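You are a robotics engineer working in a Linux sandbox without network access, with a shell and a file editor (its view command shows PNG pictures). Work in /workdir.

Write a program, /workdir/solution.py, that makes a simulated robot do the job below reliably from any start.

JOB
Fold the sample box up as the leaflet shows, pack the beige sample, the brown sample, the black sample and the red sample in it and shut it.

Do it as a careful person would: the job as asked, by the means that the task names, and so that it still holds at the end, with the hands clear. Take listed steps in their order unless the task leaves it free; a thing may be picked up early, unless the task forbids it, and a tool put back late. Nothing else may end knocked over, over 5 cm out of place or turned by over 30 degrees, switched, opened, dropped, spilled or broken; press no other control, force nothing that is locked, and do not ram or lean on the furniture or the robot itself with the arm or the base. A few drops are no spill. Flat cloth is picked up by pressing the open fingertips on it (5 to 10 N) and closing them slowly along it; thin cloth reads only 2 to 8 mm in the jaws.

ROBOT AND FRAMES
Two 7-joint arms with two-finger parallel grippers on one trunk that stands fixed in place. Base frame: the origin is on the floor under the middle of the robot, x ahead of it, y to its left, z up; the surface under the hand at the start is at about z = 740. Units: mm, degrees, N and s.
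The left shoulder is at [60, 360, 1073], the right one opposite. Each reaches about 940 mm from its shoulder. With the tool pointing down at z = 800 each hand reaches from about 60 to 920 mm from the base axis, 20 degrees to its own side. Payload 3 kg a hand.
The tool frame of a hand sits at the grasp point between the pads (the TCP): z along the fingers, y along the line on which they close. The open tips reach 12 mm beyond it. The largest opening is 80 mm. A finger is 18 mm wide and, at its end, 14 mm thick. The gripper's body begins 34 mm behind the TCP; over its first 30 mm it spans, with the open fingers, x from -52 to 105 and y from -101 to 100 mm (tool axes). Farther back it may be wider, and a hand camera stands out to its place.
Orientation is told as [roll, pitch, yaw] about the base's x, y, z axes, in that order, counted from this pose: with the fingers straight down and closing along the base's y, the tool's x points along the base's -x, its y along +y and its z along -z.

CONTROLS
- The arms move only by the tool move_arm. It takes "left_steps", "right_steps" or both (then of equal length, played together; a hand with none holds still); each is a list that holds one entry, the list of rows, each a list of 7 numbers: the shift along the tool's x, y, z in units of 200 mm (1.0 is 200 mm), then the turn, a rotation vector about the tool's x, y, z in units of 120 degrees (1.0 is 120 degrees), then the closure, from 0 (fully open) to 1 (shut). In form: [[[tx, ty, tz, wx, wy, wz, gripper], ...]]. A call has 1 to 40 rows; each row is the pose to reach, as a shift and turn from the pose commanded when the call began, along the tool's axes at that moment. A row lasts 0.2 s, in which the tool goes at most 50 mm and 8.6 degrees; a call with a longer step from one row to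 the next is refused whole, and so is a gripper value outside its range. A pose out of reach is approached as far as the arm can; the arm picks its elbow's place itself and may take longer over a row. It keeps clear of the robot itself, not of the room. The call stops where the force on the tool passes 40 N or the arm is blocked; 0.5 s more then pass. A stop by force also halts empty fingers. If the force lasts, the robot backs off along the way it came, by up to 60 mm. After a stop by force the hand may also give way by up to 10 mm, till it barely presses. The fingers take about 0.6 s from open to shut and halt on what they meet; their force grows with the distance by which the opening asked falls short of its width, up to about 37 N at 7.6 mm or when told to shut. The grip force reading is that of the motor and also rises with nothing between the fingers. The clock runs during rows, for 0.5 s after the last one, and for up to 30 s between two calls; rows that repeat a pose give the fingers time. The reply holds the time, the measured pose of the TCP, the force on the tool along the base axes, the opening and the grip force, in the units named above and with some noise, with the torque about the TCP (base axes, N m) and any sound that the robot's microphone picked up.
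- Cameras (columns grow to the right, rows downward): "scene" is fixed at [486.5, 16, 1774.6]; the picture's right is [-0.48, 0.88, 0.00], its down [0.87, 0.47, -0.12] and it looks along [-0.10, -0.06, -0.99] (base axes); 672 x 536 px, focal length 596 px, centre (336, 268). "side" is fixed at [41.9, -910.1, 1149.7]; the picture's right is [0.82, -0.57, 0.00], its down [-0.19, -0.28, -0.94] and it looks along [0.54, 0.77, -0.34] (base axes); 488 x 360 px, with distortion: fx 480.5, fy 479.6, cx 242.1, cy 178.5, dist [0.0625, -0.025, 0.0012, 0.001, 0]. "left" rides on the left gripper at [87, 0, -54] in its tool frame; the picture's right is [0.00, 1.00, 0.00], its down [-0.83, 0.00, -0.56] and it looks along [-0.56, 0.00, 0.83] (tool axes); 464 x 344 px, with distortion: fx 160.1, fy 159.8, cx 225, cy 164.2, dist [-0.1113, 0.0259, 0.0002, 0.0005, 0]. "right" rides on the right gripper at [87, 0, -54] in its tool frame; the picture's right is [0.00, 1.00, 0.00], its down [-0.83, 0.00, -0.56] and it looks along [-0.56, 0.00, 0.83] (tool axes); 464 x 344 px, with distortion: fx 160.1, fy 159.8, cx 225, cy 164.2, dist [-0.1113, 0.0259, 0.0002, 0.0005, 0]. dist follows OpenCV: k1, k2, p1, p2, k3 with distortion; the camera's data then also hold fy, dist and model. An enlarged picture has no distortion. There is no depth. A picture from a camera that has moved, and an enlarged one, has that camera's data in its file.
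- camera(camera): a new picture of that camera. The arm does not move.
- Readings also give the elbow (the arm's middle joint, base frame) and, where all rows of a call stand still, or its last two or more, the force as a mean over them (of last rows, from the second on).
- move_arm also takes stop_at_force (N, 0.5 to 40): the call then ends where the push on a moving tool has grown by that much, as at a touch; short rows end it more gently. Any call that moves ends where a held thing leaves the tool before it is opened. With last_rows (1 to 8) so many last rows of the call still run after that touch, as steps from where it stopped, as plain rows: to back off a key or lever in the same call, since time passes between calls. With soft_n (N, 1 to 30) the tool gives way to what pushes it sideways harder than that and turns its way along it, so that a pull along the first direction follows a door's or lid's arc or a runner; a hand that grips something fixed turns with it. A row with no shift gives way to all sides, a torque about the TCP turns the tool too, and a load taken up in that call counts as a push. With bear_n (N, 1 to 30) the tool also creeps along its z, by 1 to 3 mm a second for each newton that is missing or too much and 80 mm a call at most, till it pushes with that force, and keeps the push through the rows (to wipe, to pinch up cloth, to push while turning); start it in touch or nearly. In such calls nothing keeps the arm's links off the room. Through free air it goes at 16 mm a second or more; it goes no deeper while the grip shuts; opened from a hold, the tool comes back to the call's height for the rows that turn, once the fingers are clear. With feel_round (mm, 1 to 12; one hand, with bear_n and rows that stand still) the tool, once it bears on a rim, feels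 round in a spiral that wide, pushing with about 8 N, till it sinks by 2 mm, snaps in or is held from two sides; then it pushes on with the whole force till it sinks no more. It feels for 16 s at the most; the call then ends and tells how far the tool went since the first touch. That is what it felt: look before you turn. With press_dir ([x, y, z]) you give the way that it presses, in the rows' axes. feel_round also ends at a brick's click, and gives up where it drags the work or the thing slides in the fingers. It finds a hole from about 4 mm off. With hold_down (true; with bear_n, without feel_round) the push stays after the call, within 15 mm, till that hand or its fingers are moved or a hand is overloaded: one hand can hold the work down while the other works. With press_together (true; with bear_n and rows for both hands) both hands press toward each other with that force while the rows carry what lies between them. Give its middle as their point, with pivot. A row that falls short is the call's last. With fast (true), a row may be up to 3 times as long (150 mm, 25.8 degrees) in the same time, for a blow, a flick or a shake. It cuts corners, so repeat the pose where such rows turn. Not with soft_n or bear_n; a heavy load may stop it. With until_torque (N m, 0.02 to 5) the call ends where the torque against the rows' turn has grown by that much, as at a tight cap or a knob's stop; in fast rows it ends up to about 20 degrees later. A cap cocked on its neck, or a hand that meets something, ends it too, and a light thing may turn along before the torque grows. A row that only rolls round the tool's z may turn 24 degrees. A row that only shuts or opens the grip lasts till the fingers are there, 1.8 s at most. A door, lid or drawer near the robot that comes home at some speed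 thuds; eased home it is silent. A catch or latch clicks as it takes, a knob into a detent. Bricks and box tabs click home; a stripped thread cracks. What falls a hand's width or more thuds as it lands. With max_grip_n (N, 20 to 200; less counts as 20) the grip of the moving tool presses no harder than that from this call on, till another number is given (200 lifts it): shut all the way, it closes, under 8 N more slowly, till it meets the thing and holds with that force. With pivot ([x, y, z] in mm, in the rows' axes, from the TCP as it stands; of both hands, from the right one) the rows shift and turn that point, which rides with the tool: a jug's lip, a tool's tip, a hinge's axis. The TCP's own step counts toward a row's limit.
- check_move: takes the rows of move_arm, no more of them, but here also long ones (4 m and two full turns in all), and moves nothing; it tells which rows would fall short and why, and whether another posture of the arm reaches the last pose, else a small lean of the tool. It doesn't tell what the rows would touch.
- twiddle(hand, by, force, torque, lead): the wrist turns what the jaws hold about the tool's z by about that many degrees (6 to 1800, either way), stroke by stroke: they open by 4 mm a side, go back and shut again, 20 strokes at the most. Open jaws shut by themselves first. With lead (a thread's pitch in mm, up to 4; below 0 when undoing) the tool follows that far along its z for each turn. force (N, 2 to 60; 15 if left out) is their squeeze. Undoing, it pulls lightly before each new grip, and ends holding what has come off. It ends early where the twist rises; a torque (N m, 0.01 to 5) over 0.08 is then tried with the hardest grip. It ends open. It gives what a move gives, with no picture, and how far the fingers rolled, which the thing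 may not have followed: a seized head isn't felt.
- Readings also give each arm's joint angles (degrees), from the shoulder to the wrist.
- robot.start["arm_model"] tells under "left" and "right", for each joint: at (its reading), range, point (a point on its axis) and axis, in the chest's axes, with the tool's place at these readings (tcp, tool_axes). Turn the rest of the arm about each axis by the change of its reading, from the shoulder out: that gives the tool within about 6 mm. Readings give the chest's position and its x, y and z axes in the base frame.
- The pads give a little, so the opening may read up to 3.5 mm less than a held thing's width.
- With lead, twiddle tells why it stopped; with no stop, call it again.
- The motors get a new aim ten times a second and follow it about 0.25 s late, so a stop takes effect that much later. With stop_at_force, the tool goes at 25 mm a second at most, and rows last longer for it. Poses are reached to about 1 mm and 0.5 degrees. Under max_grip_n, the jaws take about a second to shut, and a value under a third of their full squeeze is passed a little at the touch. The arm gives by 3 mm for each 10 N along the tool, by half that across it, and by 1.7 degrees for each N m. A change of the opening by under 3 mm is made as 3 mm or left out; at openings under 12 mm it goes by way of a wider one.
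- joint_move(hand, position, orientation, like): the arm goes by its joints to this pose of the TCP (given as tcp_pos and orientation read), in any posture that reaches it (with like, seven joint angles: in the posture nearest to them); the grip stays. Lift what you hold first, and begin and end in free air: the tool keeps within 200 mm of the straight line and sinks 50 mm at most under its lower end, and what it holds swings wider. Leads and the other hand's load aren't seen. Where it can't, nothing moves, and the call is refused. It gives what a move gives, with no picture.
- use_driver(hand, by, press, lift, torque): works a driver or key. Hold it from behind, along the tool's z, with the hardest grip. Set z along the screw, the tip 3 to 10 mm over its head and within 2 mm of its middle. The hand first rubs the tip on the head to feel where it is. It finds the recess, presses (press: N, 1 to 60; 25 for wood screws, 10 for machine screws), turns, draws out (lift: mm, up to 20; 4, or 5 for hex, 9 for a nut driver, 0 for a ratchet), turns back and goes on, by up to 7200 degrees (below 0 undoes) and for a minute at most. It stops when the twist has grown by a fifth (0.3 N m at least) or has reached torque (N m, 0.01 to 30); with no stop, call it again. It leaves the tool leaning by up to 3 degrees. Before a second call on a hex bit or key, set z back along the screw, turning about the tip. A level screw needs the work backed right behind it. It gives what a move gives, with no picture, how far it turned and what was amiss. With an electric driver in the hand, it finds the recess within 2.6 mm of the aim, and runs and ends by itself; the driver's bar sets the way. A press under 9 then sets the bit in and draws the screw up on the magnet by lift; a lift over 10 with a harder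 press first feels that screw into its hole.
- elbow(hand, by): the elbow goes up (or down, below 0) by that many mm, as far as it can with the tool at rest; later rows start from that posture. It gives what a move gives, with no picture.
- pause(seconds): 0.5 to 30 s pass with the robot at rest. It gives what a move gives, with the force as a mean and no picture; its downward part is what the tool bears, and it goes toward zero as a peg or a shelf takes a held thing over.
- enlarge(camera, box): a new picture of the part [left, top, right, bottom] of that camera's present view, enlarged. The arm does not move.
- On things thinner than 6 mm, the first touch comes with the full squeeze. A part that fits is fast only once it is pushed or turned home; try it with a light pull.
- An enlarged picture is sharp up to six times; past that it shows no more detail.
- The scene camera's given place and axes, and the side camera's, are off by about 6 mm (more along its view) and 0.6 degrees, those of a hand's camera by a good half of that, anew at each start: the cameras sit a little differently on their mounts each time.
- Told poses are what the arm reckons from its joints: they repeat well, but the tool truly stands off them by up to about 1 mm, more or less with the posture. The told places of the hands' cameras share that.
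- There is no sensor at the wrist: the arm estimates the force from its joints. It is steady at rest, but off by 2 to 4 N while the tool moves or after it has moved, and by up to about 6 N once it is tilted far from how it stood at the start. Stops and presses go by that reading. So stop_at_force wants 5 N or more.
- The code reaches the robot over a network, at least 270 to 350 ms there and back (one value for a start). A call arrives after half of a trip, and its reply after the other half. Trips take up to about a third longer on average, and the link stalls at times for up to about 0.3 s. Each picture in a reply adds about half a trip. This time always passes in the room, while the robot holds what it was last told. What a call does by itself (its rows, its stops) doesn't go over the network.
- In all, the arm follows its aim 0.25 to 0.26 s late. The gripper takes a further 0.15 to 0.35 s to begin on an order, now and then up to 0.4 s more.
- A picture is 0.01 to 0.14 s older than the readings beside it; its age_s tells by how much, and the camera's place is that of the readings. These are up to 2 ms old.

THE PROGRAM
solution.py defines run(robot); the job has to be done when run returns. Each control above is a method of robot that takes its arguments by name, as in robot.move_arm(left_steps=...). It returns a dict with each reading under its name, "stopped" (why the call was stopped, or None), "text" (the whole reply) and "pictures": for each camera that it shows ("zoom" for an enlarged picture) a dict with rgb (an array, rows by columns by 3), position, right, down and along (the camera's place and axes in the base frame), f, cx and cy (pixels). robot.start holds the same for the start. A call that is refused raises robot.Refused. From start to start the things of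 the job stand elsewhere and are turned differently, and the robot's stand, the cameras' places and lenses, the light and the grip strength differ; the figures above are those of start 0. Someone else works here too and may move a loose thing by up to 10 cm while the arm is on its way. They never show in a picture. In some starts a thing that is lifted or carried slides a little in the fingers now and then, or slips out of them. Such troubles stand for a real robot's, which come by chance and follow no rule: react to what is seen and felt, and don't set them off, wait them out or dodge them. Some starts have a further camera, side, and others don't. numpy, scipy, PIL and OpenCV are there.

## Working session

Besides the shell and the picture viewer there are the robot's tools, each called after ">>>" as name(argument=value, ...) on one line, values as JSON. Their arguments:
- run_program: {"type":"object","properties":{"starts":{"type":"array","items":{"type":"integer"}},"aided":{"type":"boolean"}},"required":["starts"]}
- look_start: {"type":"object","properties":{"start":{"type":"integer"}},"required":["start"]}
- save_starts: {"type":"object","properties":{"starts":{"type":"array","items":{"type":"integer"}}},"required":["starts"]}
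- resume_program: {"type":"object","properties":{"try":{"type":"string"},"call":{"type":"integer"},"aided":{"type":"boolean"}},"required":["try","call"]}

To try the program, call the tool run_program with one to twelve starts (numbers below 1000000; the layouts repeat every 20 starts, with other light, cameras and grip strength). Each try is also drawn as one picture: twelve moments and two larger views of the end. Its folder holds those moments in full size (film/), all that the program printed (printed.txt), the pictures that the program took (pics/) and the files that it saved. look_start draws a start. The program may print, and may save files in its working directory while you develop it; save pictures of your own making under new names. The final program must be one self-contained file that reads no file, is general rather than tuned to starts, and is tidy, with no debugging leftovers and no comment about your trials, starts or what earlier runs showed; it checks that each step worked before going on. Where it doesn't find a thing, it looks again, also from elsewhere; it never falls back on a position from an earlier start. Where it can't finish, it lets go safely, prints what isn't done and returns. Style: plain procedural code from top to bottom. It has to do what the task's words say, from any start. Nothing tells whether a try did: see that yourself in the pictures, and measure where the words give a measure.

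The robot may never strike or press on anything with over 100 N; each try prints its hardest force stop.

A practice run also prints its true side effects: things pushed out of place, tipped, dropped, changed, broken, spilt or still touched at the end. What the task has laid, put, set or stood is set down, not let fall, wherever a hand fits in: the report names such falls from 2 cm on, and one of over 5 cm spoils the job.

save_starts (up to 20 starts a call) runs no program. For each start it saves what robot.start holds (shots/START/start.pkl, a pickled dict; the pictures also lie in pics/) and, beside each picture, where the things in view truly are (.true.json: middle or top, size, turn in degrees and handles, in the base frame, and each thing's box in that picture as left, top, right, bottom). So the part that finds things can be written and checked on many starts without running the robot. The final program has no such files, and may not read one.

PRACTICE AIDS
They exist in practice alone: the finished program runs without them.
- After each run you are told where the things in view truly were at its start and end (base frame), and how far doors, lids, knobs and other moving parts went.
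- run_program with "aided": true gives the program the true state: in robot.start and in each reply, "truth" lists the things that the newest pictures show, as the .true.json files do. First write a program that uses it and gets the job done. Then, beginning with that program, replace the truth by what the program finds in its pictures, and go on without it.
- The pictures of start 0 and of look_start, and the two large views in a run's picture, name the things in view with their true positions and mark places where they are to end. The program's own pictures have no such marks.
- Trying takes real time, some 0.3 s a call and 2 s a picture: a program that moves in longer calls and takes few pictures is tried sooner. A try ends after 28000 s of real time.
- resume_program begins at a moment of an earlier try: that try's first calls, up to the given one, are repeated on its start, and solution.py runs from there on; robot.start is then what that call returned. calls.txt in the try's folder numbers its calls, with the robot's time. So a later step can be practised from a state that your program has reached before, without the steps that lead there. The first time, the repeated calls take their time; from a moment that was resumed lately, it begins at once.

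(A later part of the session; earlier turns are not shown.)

```bash
cd /workdir; ls; ls dev runs; cat dev/lib.py; cat dev/e1.py; cat dev/mk.sh dev/res.sh
```

```text
__pycache__
dev
pics
runs
shots
solution.py
start0
dev:
chk.py
e1.py
kin.py
lib.py
mk.sh
model.py
ov.py
pol.py
res.sh
st1.py
tops.py
view.py

runs:
002_start12
003_start5
004_start0
005_start0
006_start17
007_start17
008_start17
009_start17
010_start17
011_start17
012_start17
013_start17
014_start17
015_start17
016_start18
017_start18
018_start18
import numpy as np, pickle, re
from PIL import Image
from scipy.spatial.transform import Rotation as Rot
np.set_printoptions(precision=1,suppress=True,linewidth=200)
R0=np.diag([-1.,1,-1])
S={}
def log(*a):
    with open('log.txt','a') as f: print(*a,file=f)
def rot(ax,deg):
    a={'x':[1,0,0],'y':[0,1,0],'z':[0,0,1]}[ax] if isinstance(ax,str) else ax
    a=np.array(a,float); return Rot.from_rotvec(a/np.linalg.norm(a)*np.radians(deg)).as_matrix()
def meas(r,h):
    return np.array(r[h+'_tcp_pos'],float), Rot.from_euler('xyz',r[h+'_orientation'],degrees=True).as_matrix()@R0
def init(robot):
    S['robot']=robot; r=robot.start; S['last']=r; S['n']=0; S['truth']={}
    S['cmd']={h:meas(r,h)+(r[h+'_gripper_width'],) for h in ('left','right')}
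    note(r)
    S['side']=r.get('pictures',{}).get('side'); S['scene']=r.get('pictures',{}).get('scene')
def note(r):
    for t in r.get('truth') or []:
        if t['name']!='sample': S['truth'][t['name']]=t
def setbox(c=None,yaw=None):
    if c is None:
        b=S['truth']['sample box']; c=b['centre']; yaw=b['yaw']-180
    S['c']=np.array([c[0],c[1],740.]); S['B']=rot('z',yaw); S['yaw']=yaw
def W(p): return S['c']+S['B']@np.array(p,float)
def P(tip,R=None,w=0,at=(0,0,12)):
    "tip in box frame; R: rotation from the downward pose in box frame"
    Rw=S['B']@(np.eye(3) if R is None else R)@R0
    return (W(tip)-Rw@np.array(at,float),Rw,w)
def interp(a,b,n):
    rv=Rot.from_matrix(a[1].T@b[1]).as_rotvec()
    return [(a[0]+(b[0]-a[0])*t,a[1]@Rot.from_rotvec(rv*t).as_matrix(),a[2]+(b[2]-a[2])*t) for t in np.arange(1,n+1)/n]
def go(left=None,right=None,mm=40,deg=8,hold=0,tag=None,**kw):
    ways={h:(w if isinstance(w,list) else [w]) for h,w in (('left',left),('right',right)) if w is not None}
    n=max(len(w) for w in ways.values())
    rows={h:[] for h in ways}; cur={h:S['cmd'][h] for h in ways}
    for i in range(n):
        k=1
        for h,w in ways.items():
            b=w[min(i,len(w)-1)]; a=cur[h]
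            k=max(k,int(np.ceil(np.linalg.norm(b[0]-a[0])/mm)),int(np.ceil(np.degrees(Rot.from_matrix(a[1].T@b[1]).magnitude())/deg)))
        for h,w in ways.items():
            b=w[min(i,len(w)-1)]; rows[h]+=interp(cur[h],b,k); cur[h]=b
    for h in ways: rows[h]+=[cur[h]]*hold
    N=len(rows[h])
    for s in range(0,N,40):
        a={}
        for h in ways:
            p0,Rr,_=S['cmd'][h]
            a[h+'_steps']=[[[float(v) for v in np.r_[Rr.T@(p-p0)/200,np.degrees(Rot.from_matrix(Rr.T@R).as_rotvec())/120,np.clip(1-w/80,0,1)]] for p,R,w in rows[h][s:s+40]]]
        r=S['robot'].move_arm(**a,**kw); S['n']+=1; S['last']=r; note(r)
        for h in ways:
            S['cmd'][h]=rows[h][s:s+40][-1]
            if r['stopped'] or 'bear_n' in kw or 'soft_n' in kw: S['cmd'][h]=meas(r,h)+(S['cmd'][h][2],)
        if r['stopped']: break
    rep(tag or '',r,list(ways))
    return r
def jm(h,pose,like=None):
    o=Rot.from_matrix(pose[1]@R0).as_euler('xyz',degrees=True)
    kw={'like':[float(a) for a in like]} if like is not None else {}
    r=S['robot'].joint_move(hand=h,position=[float(v) for v in pose[0]],orientation=[float(v) for v in o],**kw)
    S['n']+=1; S['last']=r; note(r); S['cmd'][h]=(pose[0],pose[1],S['cmd'][h][2]); rep('jm',r,[h]); return r
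def tip(h,r=None,at=(0,0,12)):
    p,R=meas(r or S['last'],h); return S['B'].T@(p+R@np.array(at,float)-S['c'])
def angles(r):
    N={'left side':'sF','right side':'sN','left front ear':'efF','right front ear':'efN','left back ear':'ebF','right back ear':'ebN','front wall':'fw','wall top':'top','inner wall':'in','back wall':'bw','lid':'lid','lid flap':'flap','left lid wing':'wF','right lid wing':'wN'}
    T={t['name'][11:]:t['now'] for t in r.get('truth') or [] if 'now' in t and t['name'].startswith('sample box')}
    return ' '.join(f"{v}={T[k]:.0f}" for k,v in N.items() if k in T and abs(T[k])>1.5)
def rep(tag,r,hs=('left','right')):
    s=f"[{S['n']}] {tag} {r.get('clock') or ''}"
    for h in ('left','right'):
        if h+'_tcp_pos' not in r: continue
        f=S['B'].T@np.array(r[h+'_ft_force'])
        if h in hs: s+=f" {h[0].upper()} tip{tip(h,r)} err{S['B'].T@(meas(r,h)[0]-S['cmd'][h][0])} F{f} w{r[h+'_gripper_width']} g{r[h+'_grip_force']:.0f}"
        elif S.get('both'): s+=f" {h[0].upper()} F{f}"
    known=('clock','left_','right_','chest','left joints','right joints')
    extra=[l for l in r['text'].split('\n') if not l.startswith(known) and l!=r['stopped'] and 'its own' not in l and not l.startswith('stops so far')]
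    b=[t for t in r.get('truth') or [] if t['name']=='sample box']
    bs=f" box{S['B'].T@(np.array(b[0]['centre'])-S['c'])} dy{(b[0]['yaw']-S['yaw'])%360-180:.0f} tilt{b[0]['tilt']}" if b else ''
    if 'left_joint angles' in r:
        with open('joints.txt','a') as f: print(S['n'],*[v for h in ('left','right') for k in ('_tcp_pos','_orientation','_joint angles','_elbow') for v in r[h+k]],file=f)
    log(s,'|',angles(r),bs,'|',(r['stopped'] or '')[:90],*extra)
def shot(name,at=(0,0,30),half=150,cam='side'):
    p=S[cam]
    if p is None: p=S[cam]=S['robot'].camera(camera=cam)['pictures'][cam]; S['n']+=1
    d=W(at)-p['position']; z=d@p['along']; H,Wd=p['rgb'].shape[:2]
    u=p['cx']+p['f']*(d@p['right'])/z; v=p['cy']+p['f']*(d@p['down'])/z; h=half*p['f']/z
    r=S['robot'].enlarge(camera=cam,box=[max(0,int(u-h*Wd/H)),max(0,int(v-h)),min(Wd,int(u+h*Wd/H)),min(H,int(v+h))]); S['n']+=1; note(r)
    Image.fromarray(r['pictures']['zoom']['rgb']).save(f"v{S['n']:03d}_{name}.png"); rep('shot '+name,r,[]); return r
def cam(c,name=''):
    r=S['robot'].camera(camera=c); S['n']+=1; note(r)
    Image.fromarray(r['pictures'][c]['rgb']).save(f"v{S['n']:03d}_{c}{name}.png"); rep('cam '+c,r,[]); return r['pictures'][c]
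def pause(t):
    r=S['robot'].pause(seconds=t); S['n']+=1; S['last']=r; note(r); rep('pause',r,[]); return r
def shift(h,d,w=None):
    p,R,w0=S['cmd'][h]; return (p+S['B']@np.array(d,float),R,w0 if w is None else w)
def press(h,n):
    "hold down vertically"
    p,R,w=S['cmd'][h]
    return go(**{h:(p,R,w)},hold=3,bear_n=n,hold_down=True,press_dir=[float(v) for v in R.T@np.array([0,0,-1.])],tag='bear')
def sind(a): return np.sin(np.radians(a))
def cosd(a): return np.cos(np.radians(a))

def fork(hinge,n,u,z,phi,w,s=1):
    "pivot (inner finger's back corner) at hinge+u*n, height z; outer finger raised by phi; s: sign of tool y along n"
    n=np.array(n,float); Z=np.array([0,0,1.])
    ey=n*cosd(phi)+Z*sind(phi); ez=n*sind(phi)-Z*cosd(phi)
    T=np.array(hinge,float)+n*u+Z*z+(w/2+14)*ey
    Rw=S['B']@np.c_[np.cross(s*ey,ez),s*ey,ez]
    return (W(T)-12*Rw[:,2],Rw,w)
def arc(d,L,th,h):
    "gap and tilt that put the edge of a panel L long at th on the outer pad, h above the tip"
    E=np.array([d+L*cosd(th),L*sind(th)-1.3]); q=np.sqrt(E@E-h*h)
    return np.degrees(np.arctan2(E[1],E[0])-np.arctan2(h,q)),q-14
def O(yaw,ty=0,tx=0):
    "yaw 0: camera to -X; wrist leans by ty toward +Y and tx toward +X"
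    return rot('x',-ty)@rot('y',tx)@rot('z',yaw)
def pol(L,a): return L*cosd(a),L*sind(a)
def post(h,pose,q3=35):
    q,e=postures(h,pose[0],pose[1],[q3]); r=jm(h,pose,q[0])
    if abs(S['cmd'][h][2]-pose[2])>1: go(**{h:pose},hold=3,tag='grip')
    return r
def up(h,z=120):
    p,R,w=S['cmd'][h]; return (np.r_[p[:2],740+z+12],R,w)

def move_box(d):
    S['c']=S['c']+S['B']@np.array(d,float)
def truebox():
    r=S['last']; b=[t for t in r.get('truth') or [] if t['name']=='sample box']
    if b: setbox(b[0]['centre'],b[0]['yaw']-180)

NM={'sF':'left side','sN':'right side','efF':'left front ear','efN':'right front ear','ebF':'left back ear','ebN':'right back ear','fw':'front wall','top':'wall top','in':'inner wall','bw':'back wall','lid':'lid','flap':'lid flap','wF':'left lid wing','wN':'right lid wing'}
class Abort(Exception): pass
def need(k,lo,hi=999):
    a=S['truth'].get('sample box '+NM[k],{}).get('now')
    if a is not None and not lo<=a<=hi: log('ABORT',k,a); raise Abort()
def hold(h,X,Y,R,w=80,n=28,z0=3.7):
    go(**{h:[P([X,Y,max(z0+3,70)],R,w),P([X,Y,z0+5],R,w)]},tag='low'); f0=np.array(S['last'][h+'_ft_force'])
    go(**{h:P([X,Y,z0-0.3*n],R,w)},mm=3,tag='in')
    r=press(h,n)
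    f=np.array(r[h+'_ft_force'])-f0; f[2]=0
    if np.linalg.norm(f)>3:
        p,Rr,w=S['cmd'][h]
        go(**{h:(p+0.3*f,Rr,w)},hold=3,bear_n=n,hold_down=True,press_dir=[float(v) for v in Rr.T@np.array([0,0,-1.])],tag='ease')
def sidefold(h,sg,Y,R,hinge=86.6,L=47,top=143,wait=4,key=None):
    z0=0
    Q=lambda u,z: P([sg*(hinge+u+14),Y,z+z0],R,0)
    G=lambda w,**k: go(**{h:w},**k)
    G([Q(L+7,80),Q(L+7,6)],tag='over')
    G([Q(L+7,-5)],mm=3,stop_at_force=5,tag='table'); z0=tip(h)[2]
    G([Q(L+7,0.3),Q(L-10,0.3)],mm=3,stop_at_force=5,tag='edge')
    hinge=sg*tip(h)[0]-14-L; log('hinge',hinge)
    G([Q(L-5,0.2)]+[Q(*pol(L-5.5,a)) for a in (10,20,30,40,48)],mm=6,hold=1,tag='p1')
    G([Q(L+4,30),Q(L+4,4)],mm=10,hold=1,tag='rel')
    need(key,12)
    G([Q(L*cosd(a)-3.5,max(2,L*sind(a)-11)) for a in (15,22,31,40,50,62,75)],mm=6,hold=1,tag='p2')
    G([Q(*pol(L-11,a)) for a in np.linspace(90,top,5)],mm=8,hold=1,tag='top')
    pause(wait)
    G([Q(*pol(L-11,110)),Q(25,L-10),Q(25,80)],mm=15,hold=1,tag='rel')
def ear(h,sx,sy,R,top=135,wait=1):
    def E(a,r=38,z=27): return P([sx*(91-r*sind(a)),sy*(78.2+r*cosd(a)),z],R,0)
    go(**{h:[up(h,80),E(-42,z=80),E(-42)]},tag='at ear')
    go(**{h:[E(a) for a in np.linspace(-25,top,11)]},mm=12,hold=1+5*wait,tag='eartop')
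    go(**{h:[E(top-40),E(top-40,z=80)]},mm=15,hold=1,tag='rel')
def run(robot):
    try: main(robot)
    except Abort: pass
def main(robot):
    init(robot); setbox(); S['both']=1
    HL=O(0,0,10); RR=O(90,-5); RL=O(-90,5)
    post('right',P([150,-55,120],RR,0))
    post('left',P([0,95,120],HL,80))
    hold('left',0,95,HL)
    sidefold('right',1,-55,RR,top=144,wait=6,key="sF")
    sidefold('right',-1,-55,RR,top=144,wait=6,key="sN")
    truebox()
    ear('right',-1,-1,RR,130)
    ear('right',1,-1,RR,135)
    go(right=[up('right',120),P([60,-130,120],RR,0)],tag='away')
    go(left=[up('left',30),up('left',120),P([0,200,120],HL,80)],tag='away')
    truebox()
    post('left',P([100,130,120],RL,0))
    post('right',P([0,-110,120],HL,80))
    hold('right',0,-110,HL,n=20)
    ear('left',1,1,RL,135)
    ear('left',-1,1,RL,130)
    go(left=[up('left',120),P([-50,200,120],RL,0)],tag='away')
    go(right=[up('right',30),up('right',80)],tag='away')
    shot('ears',(0,0,40),170)
    shot('ears',(0,0,40),170,'scene')
#!/bin/bash
cd /workdir; (sed '/^if __name__/,$d' dev/model.py; grep -v '^from model' dev/kin.py; cat dev/lib.py "$@") > solution.py; python3 -m py_compile solution.py
#!/bin/bash
cd /workdir; date +%T; python3 dev/view.py; tail -n ${1:-60} $(ls -d runs/* | tail -1)/log.txt
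```

```bash
cd /workdir; cat dev/model.py dev/kin.py dev/chk.py
```

```text
import numpy as np
from scipy.spatial.transform import Rotation as Rot
# Franka chain in the right arm's convention; the left arm is its mirror image
RANGE=np.array([[-164,164],[-99,99],[-164,164],[6,174],[-164,164],[-33,179],[-209,119.]])
DH=[(0,0,0),(0,0,-90),(0,316,90),(82.5,0,90),(-82.5,384,-90),(0,0,90),(88,0,90)]
M=np.diag([1,-1,1.])
def frames(q):
    f=np.radians([q[0],q[1],q[2],-q[3],q[4],180-q[5],q[6]+45])
    T=np.eye(4); T[:3,3]=[60,-360,1073]; out=[]
    for (a,d,al),t in zip(DH,f):
        ca,sa,c,s=np.cos(np.radians(al)),np.sin(np.radians(al)),np.cos(t),np.sin(t)
        T=T@np.array([[c,-s,0,a],[s*ca,c*ca,-sa,-d*sa],[s*sa,c*sa,ca,d*ca],[0,0,0,1]]); out.append(T)
    E=np.eye(4); E[:3,:3]=Rot.from_euler('z',135,degrees=True).as_matrix(); E[2,3]=207
    out.append(T@E); return out
SG=np.array([1,1,1,-1,1,-1,1])
def fk(h,q):
    T=frames(q)[-1]; p,R=T[:3,3],T[:3,:3]
    return (p,R) if h=='right' else (M@p,M@R@M)
def ik(h,p,R,q,bias=0.15,it=40,rest=None):
    if h=='left': p,R=M@p,M@R@M
    q=np.array(q,float)
    for k in range(it):
        F=frames(q); T=F[-1]
        e=np.r_[(p-T[:3,3])/300,Rot.from_matrix(R@T[:3,:3].T).as_rotvec()]
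        J=np.array([np.r_[np.cross(f[:3,2],T[:3,3]-f[:3,3])/300,f[:3,2]]*s for f,s in zip(F[:7],SG)]).T
        Ji=J.T@np.linalg.inv(J@J.T+1e-4*np.eye(6))
        dq=Ji@e
        if k<3 and bias:
            g=np.zeros(7); g[2]=-np.radians(q[2]-(q[0] if rest is None else rest)*0.4); g[4]=-0.3*np.radians(q[4])
            dq+=(np.eye(7)-Ji@J)@g*bias
        n=np.abs(dq).max()
        if n>0.2: dq*=0.2/n
        q=np.clip(q+np.degrees(dq),RANGE[:,0],RANGE[:,1])
        if k>=3 and np.linalg.norm(e)<3e-4: break
    return q,np.linalg.norm(e[:3])*300,np.degrees(np.linalg.norm(e[3:]))
def cap(a,b,r,n=None):
    a,b=np.array(a,float),np.array(b,float); n=n or max(2,int(np.linalg.norm(b-a)/(0.5*r))+1)
    return [np.r_[a+(b-a)*t,r] for t in np.linspace(0,1,n)]
LINK={0:cap([0,0,-190],[0,0,0],65),1:cap([0,0,-65],[0,0,65],62)+cap([0,0,0],[0,-190,0],60),2:cap([0,0,-120],[0,0,-70],60)+cap([0,0,-70],[82,55,0],58),
 3:cap([0,0,-55],[0,0,55],58)+cap([0,0,55],[-82,70,0],58)+cap([-82,70,0],[-82,120,0],58),
 4:cap([0,0,-260],[0,20,-200],58)+cap([0,55,-190],[0,95,-60],36)+cap([0,70,0],[0,82,0],52),
 5:cap([0,0,-5],[0,0,10],50)+cap([0,0,8],[88,10,0],48)+cap([88,-15,0],[88,45,0],46),
 6:cap([0,0,60],[0,0,80],45)}
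LINK={k:np.array(v) for k,v in LINK.items()}
def handboxes(w):
    B=[([-21,-101,-44],[21,101,-34]),([-28,-103,-80],[28,103,-44]),([-32,-103,-126],[32,103,-80]),([-28,-100,-155],[28,100,-126]),([-52,-16,-92],[-26,16,-53]),([68,-16,-73],[106,16,-34]),([55,-6,-90],[80,6,-62]),([28,-6,-112],[58,6,-80])]
    for s in (1,-1):
        for lo,hi in (([-9,0,-6],[9,14,12]),([-10,7,-14],[10,20,-6]),([-10.5,10,-34],[10.5,26,-14])):
            y=sorted([s*(w/2+lo[1]),s*(w/2+hi[1])]); B.append(([lo[0],y[0],lo[2]],[hi[0],y[1],hi[2]]))
    return np.array(B,float)
_c={}
def handpts(w,step=12):
    k=(round(w/4),step)
    if k not in _c:
        P=[]
        for lo,hi in handboxes(w):
            g=np.stack(np.meshgrid(*[np.linspace(a,b,max(2,int((b-a)/step)+1)) for a,b in zip(lo,hi)]),-1).reshape(-1,3)
            P.append(g[((g==lo)|(g==hi)).any(1)])
        _c[k]=np.vstack(P)
    return _c[k]
def spheres(h,q):
    F=frames(q); S=np.vstack([np.c_[v[:,:3]@F[k][:3,:3].T+F[k][:3,3],v[:,3],np.full(len(v),k+1)] for k,v in LINK.items()])
    if h=='left': S[:,1]*=-1
    return S
def boxdist(P,p,R,B):
    L=(P-p)@R; d=np.maximum(B[None,:,0]-L[:,None],L[:,None]-B[None,:,1])
    return np.linalg.norm(np.maximum(d,0),axis=2)+np.minimum(d.max(2),0)
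def clearance(ql,qr,wl,wr):
    A,B=spheres('left',ql),spheres('right',qr); pl,Rl=fk('left',ql); pr,Rr=fk('right',qr)
    D=np.linalg.norm(A[:,None,:3]-B[None,:,:3],axis=2)-A[:,None,3]-B[None,:,3]; i,j=np.unravel_index(D.argmin(),D.shape)
    c=[(D.min(),f'L{A[i,4]:.0f}-R{B[j,4]:.0f}')]
    D=boxdist(A[:,:3],pr,Rr,handboxes(wr)).min(1)-A[:,3]; c.append((D.min(),f'L{A[D.argmin(),4]:.0f}-Rhand'))
    D=boxdist(B[:,:3],pl,Rl,handboxes(wl)).min(1)-B[:,3]; c.append((D.min(),f'Lhand-R{B[D.argmin(),4]:.0f}'))
    if np.linalg.norm(pl-pr)<330:
        D=boxdist(handpts(wl)@Rl.T+pl,pr,Rr,handboxes(wr)); c.append((D.min(),f'Lhand-Rhand{np.unravel_index(D.argmin(),D.shape)[1]}'))
    return min(c)
if __name__=='__main__':
    import pickle
    np.set_printoptions(precision=2,suppress=True)
    for i in (0,5):
        d=pickle.load(open(f'/workdir/shots/{i}/start.pkl','rb'))
        for h in ('left','right'): print(fk(h,d['arm_model'][h]['at']),d[h+'_tcp_pos'])
    from lib import *
    setbox([467,-171],-21)
    for X,z in ((66,15),(60,54),(80,25),(143,0)):
        l=P([-40,0,6],rot('y',-20),60); r=P([X,0,z],rot('z',180),40)
        ql,qr=[30,0,10,130,0,50,30],[10,0,5,130,0,50,-130]
        for k in range(8): ql=ik('left',l[0],l[1],ql)[0]; qr=ik('right',r[0],r[1],qr)[0]
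        print(X,z,ql,qr,clearance(ql,qr,60,40))
import numpy as np
from scipy.spatial.transform import Rotation as Rot
from model import RANGE,DH,M,SG,LINK,handboxes,handpts,boxdist
E7=np.eye(4); E7[:3,:3]=Rot.from_euler('z',135,degrees=True).as_matrix(); E7[2,3]=207
def frames(q):
    f=np.radians(q*SG+[0,0,0,0,0,180,45]); N=len(q)
    T=np.tile(np.eye(4),(N,1,1)); T[:,:3,3]=[60,-360,1073]; out=[]
    for k,(a,d,al) in enumerate(DH):
        ca,sa,c,s=np.cos(np.radians(al)),np.sin(np.radians(al)),np.cos(f[:,k]),np.sin(f[:,k])
        A=np.zeros((N,4,4)); A[:,0,0]=c; A[:,0,1]=-s; A[:,0,3]=a; A[:,1,0]=s*ca; A[:,1,1]=c*ca; A[:,1,2]=-sa; A[:,1,3]=-d*sa
        A[:,2,0]=s*sa; A[:,2,1]=c*sa; A[:,2,2]=ca; A[:,2,3]=d*ca; A[:,3,3]=1
        T=T@A; out.append(T)
    out.append(T@E7); return np.stack(out,1)
def ik(h,p,R,q,free=np.ones(7),it=30):
    if h=='left': p,R=M@p,M@R@M
    q=np.array(q,float)
    for k in range(it):
        F=frames(q); T=F[:,7]
        e=np.c_[(p-T[:,:3,3])/300,Rot.from_matrix(R@T[:,:3,:3].transpose(0,2,1)).as_rotvec()]
        if np.abs(e).max()<3e-4: break
        z=F[:,:7,:3,2]; J=(np.concatenate([np.cross(z,T[:,None,:3,3]-F[:,:7,:3,3])/300,z],2)*(SG*free)[:,None])
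        dq=(J@np.linalg.solve(J.transpose(0,2,1)@J+1e-4*np.eye(6),e[...,None]))[...,0]
        dq*=np.minimum(1,0.25/(np.abs(dq).max(1,keepdims=True)+1e-9)); q=np.clip(q+np.degrees(dq),RANGE[:,0],RANGE[:,1])
    return q,np.linalg.norm(e,axis=1)*300
def postures(h,p,R,q3s):
    pp,RR=(M@p,M@R@M) if h=='left' else (p,R)
    az=np.degrees(np.arctan2(pp[1]+360,pp[0]-60)); yaw=np.degrees(np.arctan2(-RR[1,0],-RR[0,0])); yaw=(yaw+110)%360-110
    q=np.array([[az-0.7*s,35,s,120,-0.7*s,35,az-yaw+0.6*s] for s in q3s],float)
    return ik(h,p,R,q,np.array([1,1,0,1,1,1,1.]),60)
def follow(h,q,poses):
    Q=[];E=[]; a=poses[0]
    for b in poses:
        rv=Rot.from_matrix(a[1].T@b[1]).as_rotvec(); n=max(1,int(np.linalg.norm(b[0]-a[0])/30+np.linalg.norm(rv)/0.2))
        for t in np.arange(1,n+1)/n:
            ps=(a[0]+(b[0]-a[0])*t,a[1]@Rot.from_rotvec(rv*t).as_matrix(),b[2])
            q,e=ik(h,ps[0],ps[1],q,it=6); Q.append((q,ps)); E.append(e)
        a=b
    return Q,np.max(E,0)
def spheres(h,q):
    F=frames(q); S=np.concatenate([np.concatenate([np.einsum('kj,nij->nki',v[:,:3],F[:,k,:3,:3])+F[:,None,k,:3,3],np.broadcast_to(v[:,3:],(len(q),len(v),1))],2) for k,v in LINK.items() if k>=2],1)
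    if h=='left': S[...,1]*=-1
    return S
def tobox(S,pose): return (boxdist(S[...,:3].reshape(-1,3),pose[0],pose[1],handboxes(pose[2])).min(1).reshape(S.shape[:2])-S[...,3]).min(1)
def handgap(a,b): return boxdist(handpts(a[2])@a[1].T+a[0],b[0],b[1],handboxes(b[2])).min()
def pairgap(ha,qa,pa,hb,qb,pb):
    A,B=spheres(ha,qa),spheres(hb,qb)
    D=(np.linalg.norm(A[:,None,:,None,:3]-B[None,:,None,:,:3],axis=4)-A[:,None,:,None,3]-B[None,:,None,:,3]).min((2,3))
    return np.minimum(D,np.minimum(tobox(A,pb)[:,None],tobox(B,pa)[None]))
def margin(q): return np.minimum(q-RANGE[:,0],RANGE[:,1]-q).min(1)
import sys,glob; sys.path.insert(0,'dev')
from model import *
np.set_printoptions(precision=0,suppress=True,linewidth=200)
d=sorted(glob.glob('runs/*'))[-1] if len(sys.argv)<2 else glob.glob(f'runs/{sys.argv[1]}*')[0]
for l in np.loadtxt(d+'/joints.txt'):
    L,R=l[1:17],l[17:33]; c=clearance(L[6:13],R[6:13],40,40)
    print(int(l[0]),L[:3],L[6:13],R[:3],R[6:13],round(c[0]),c[1])
```

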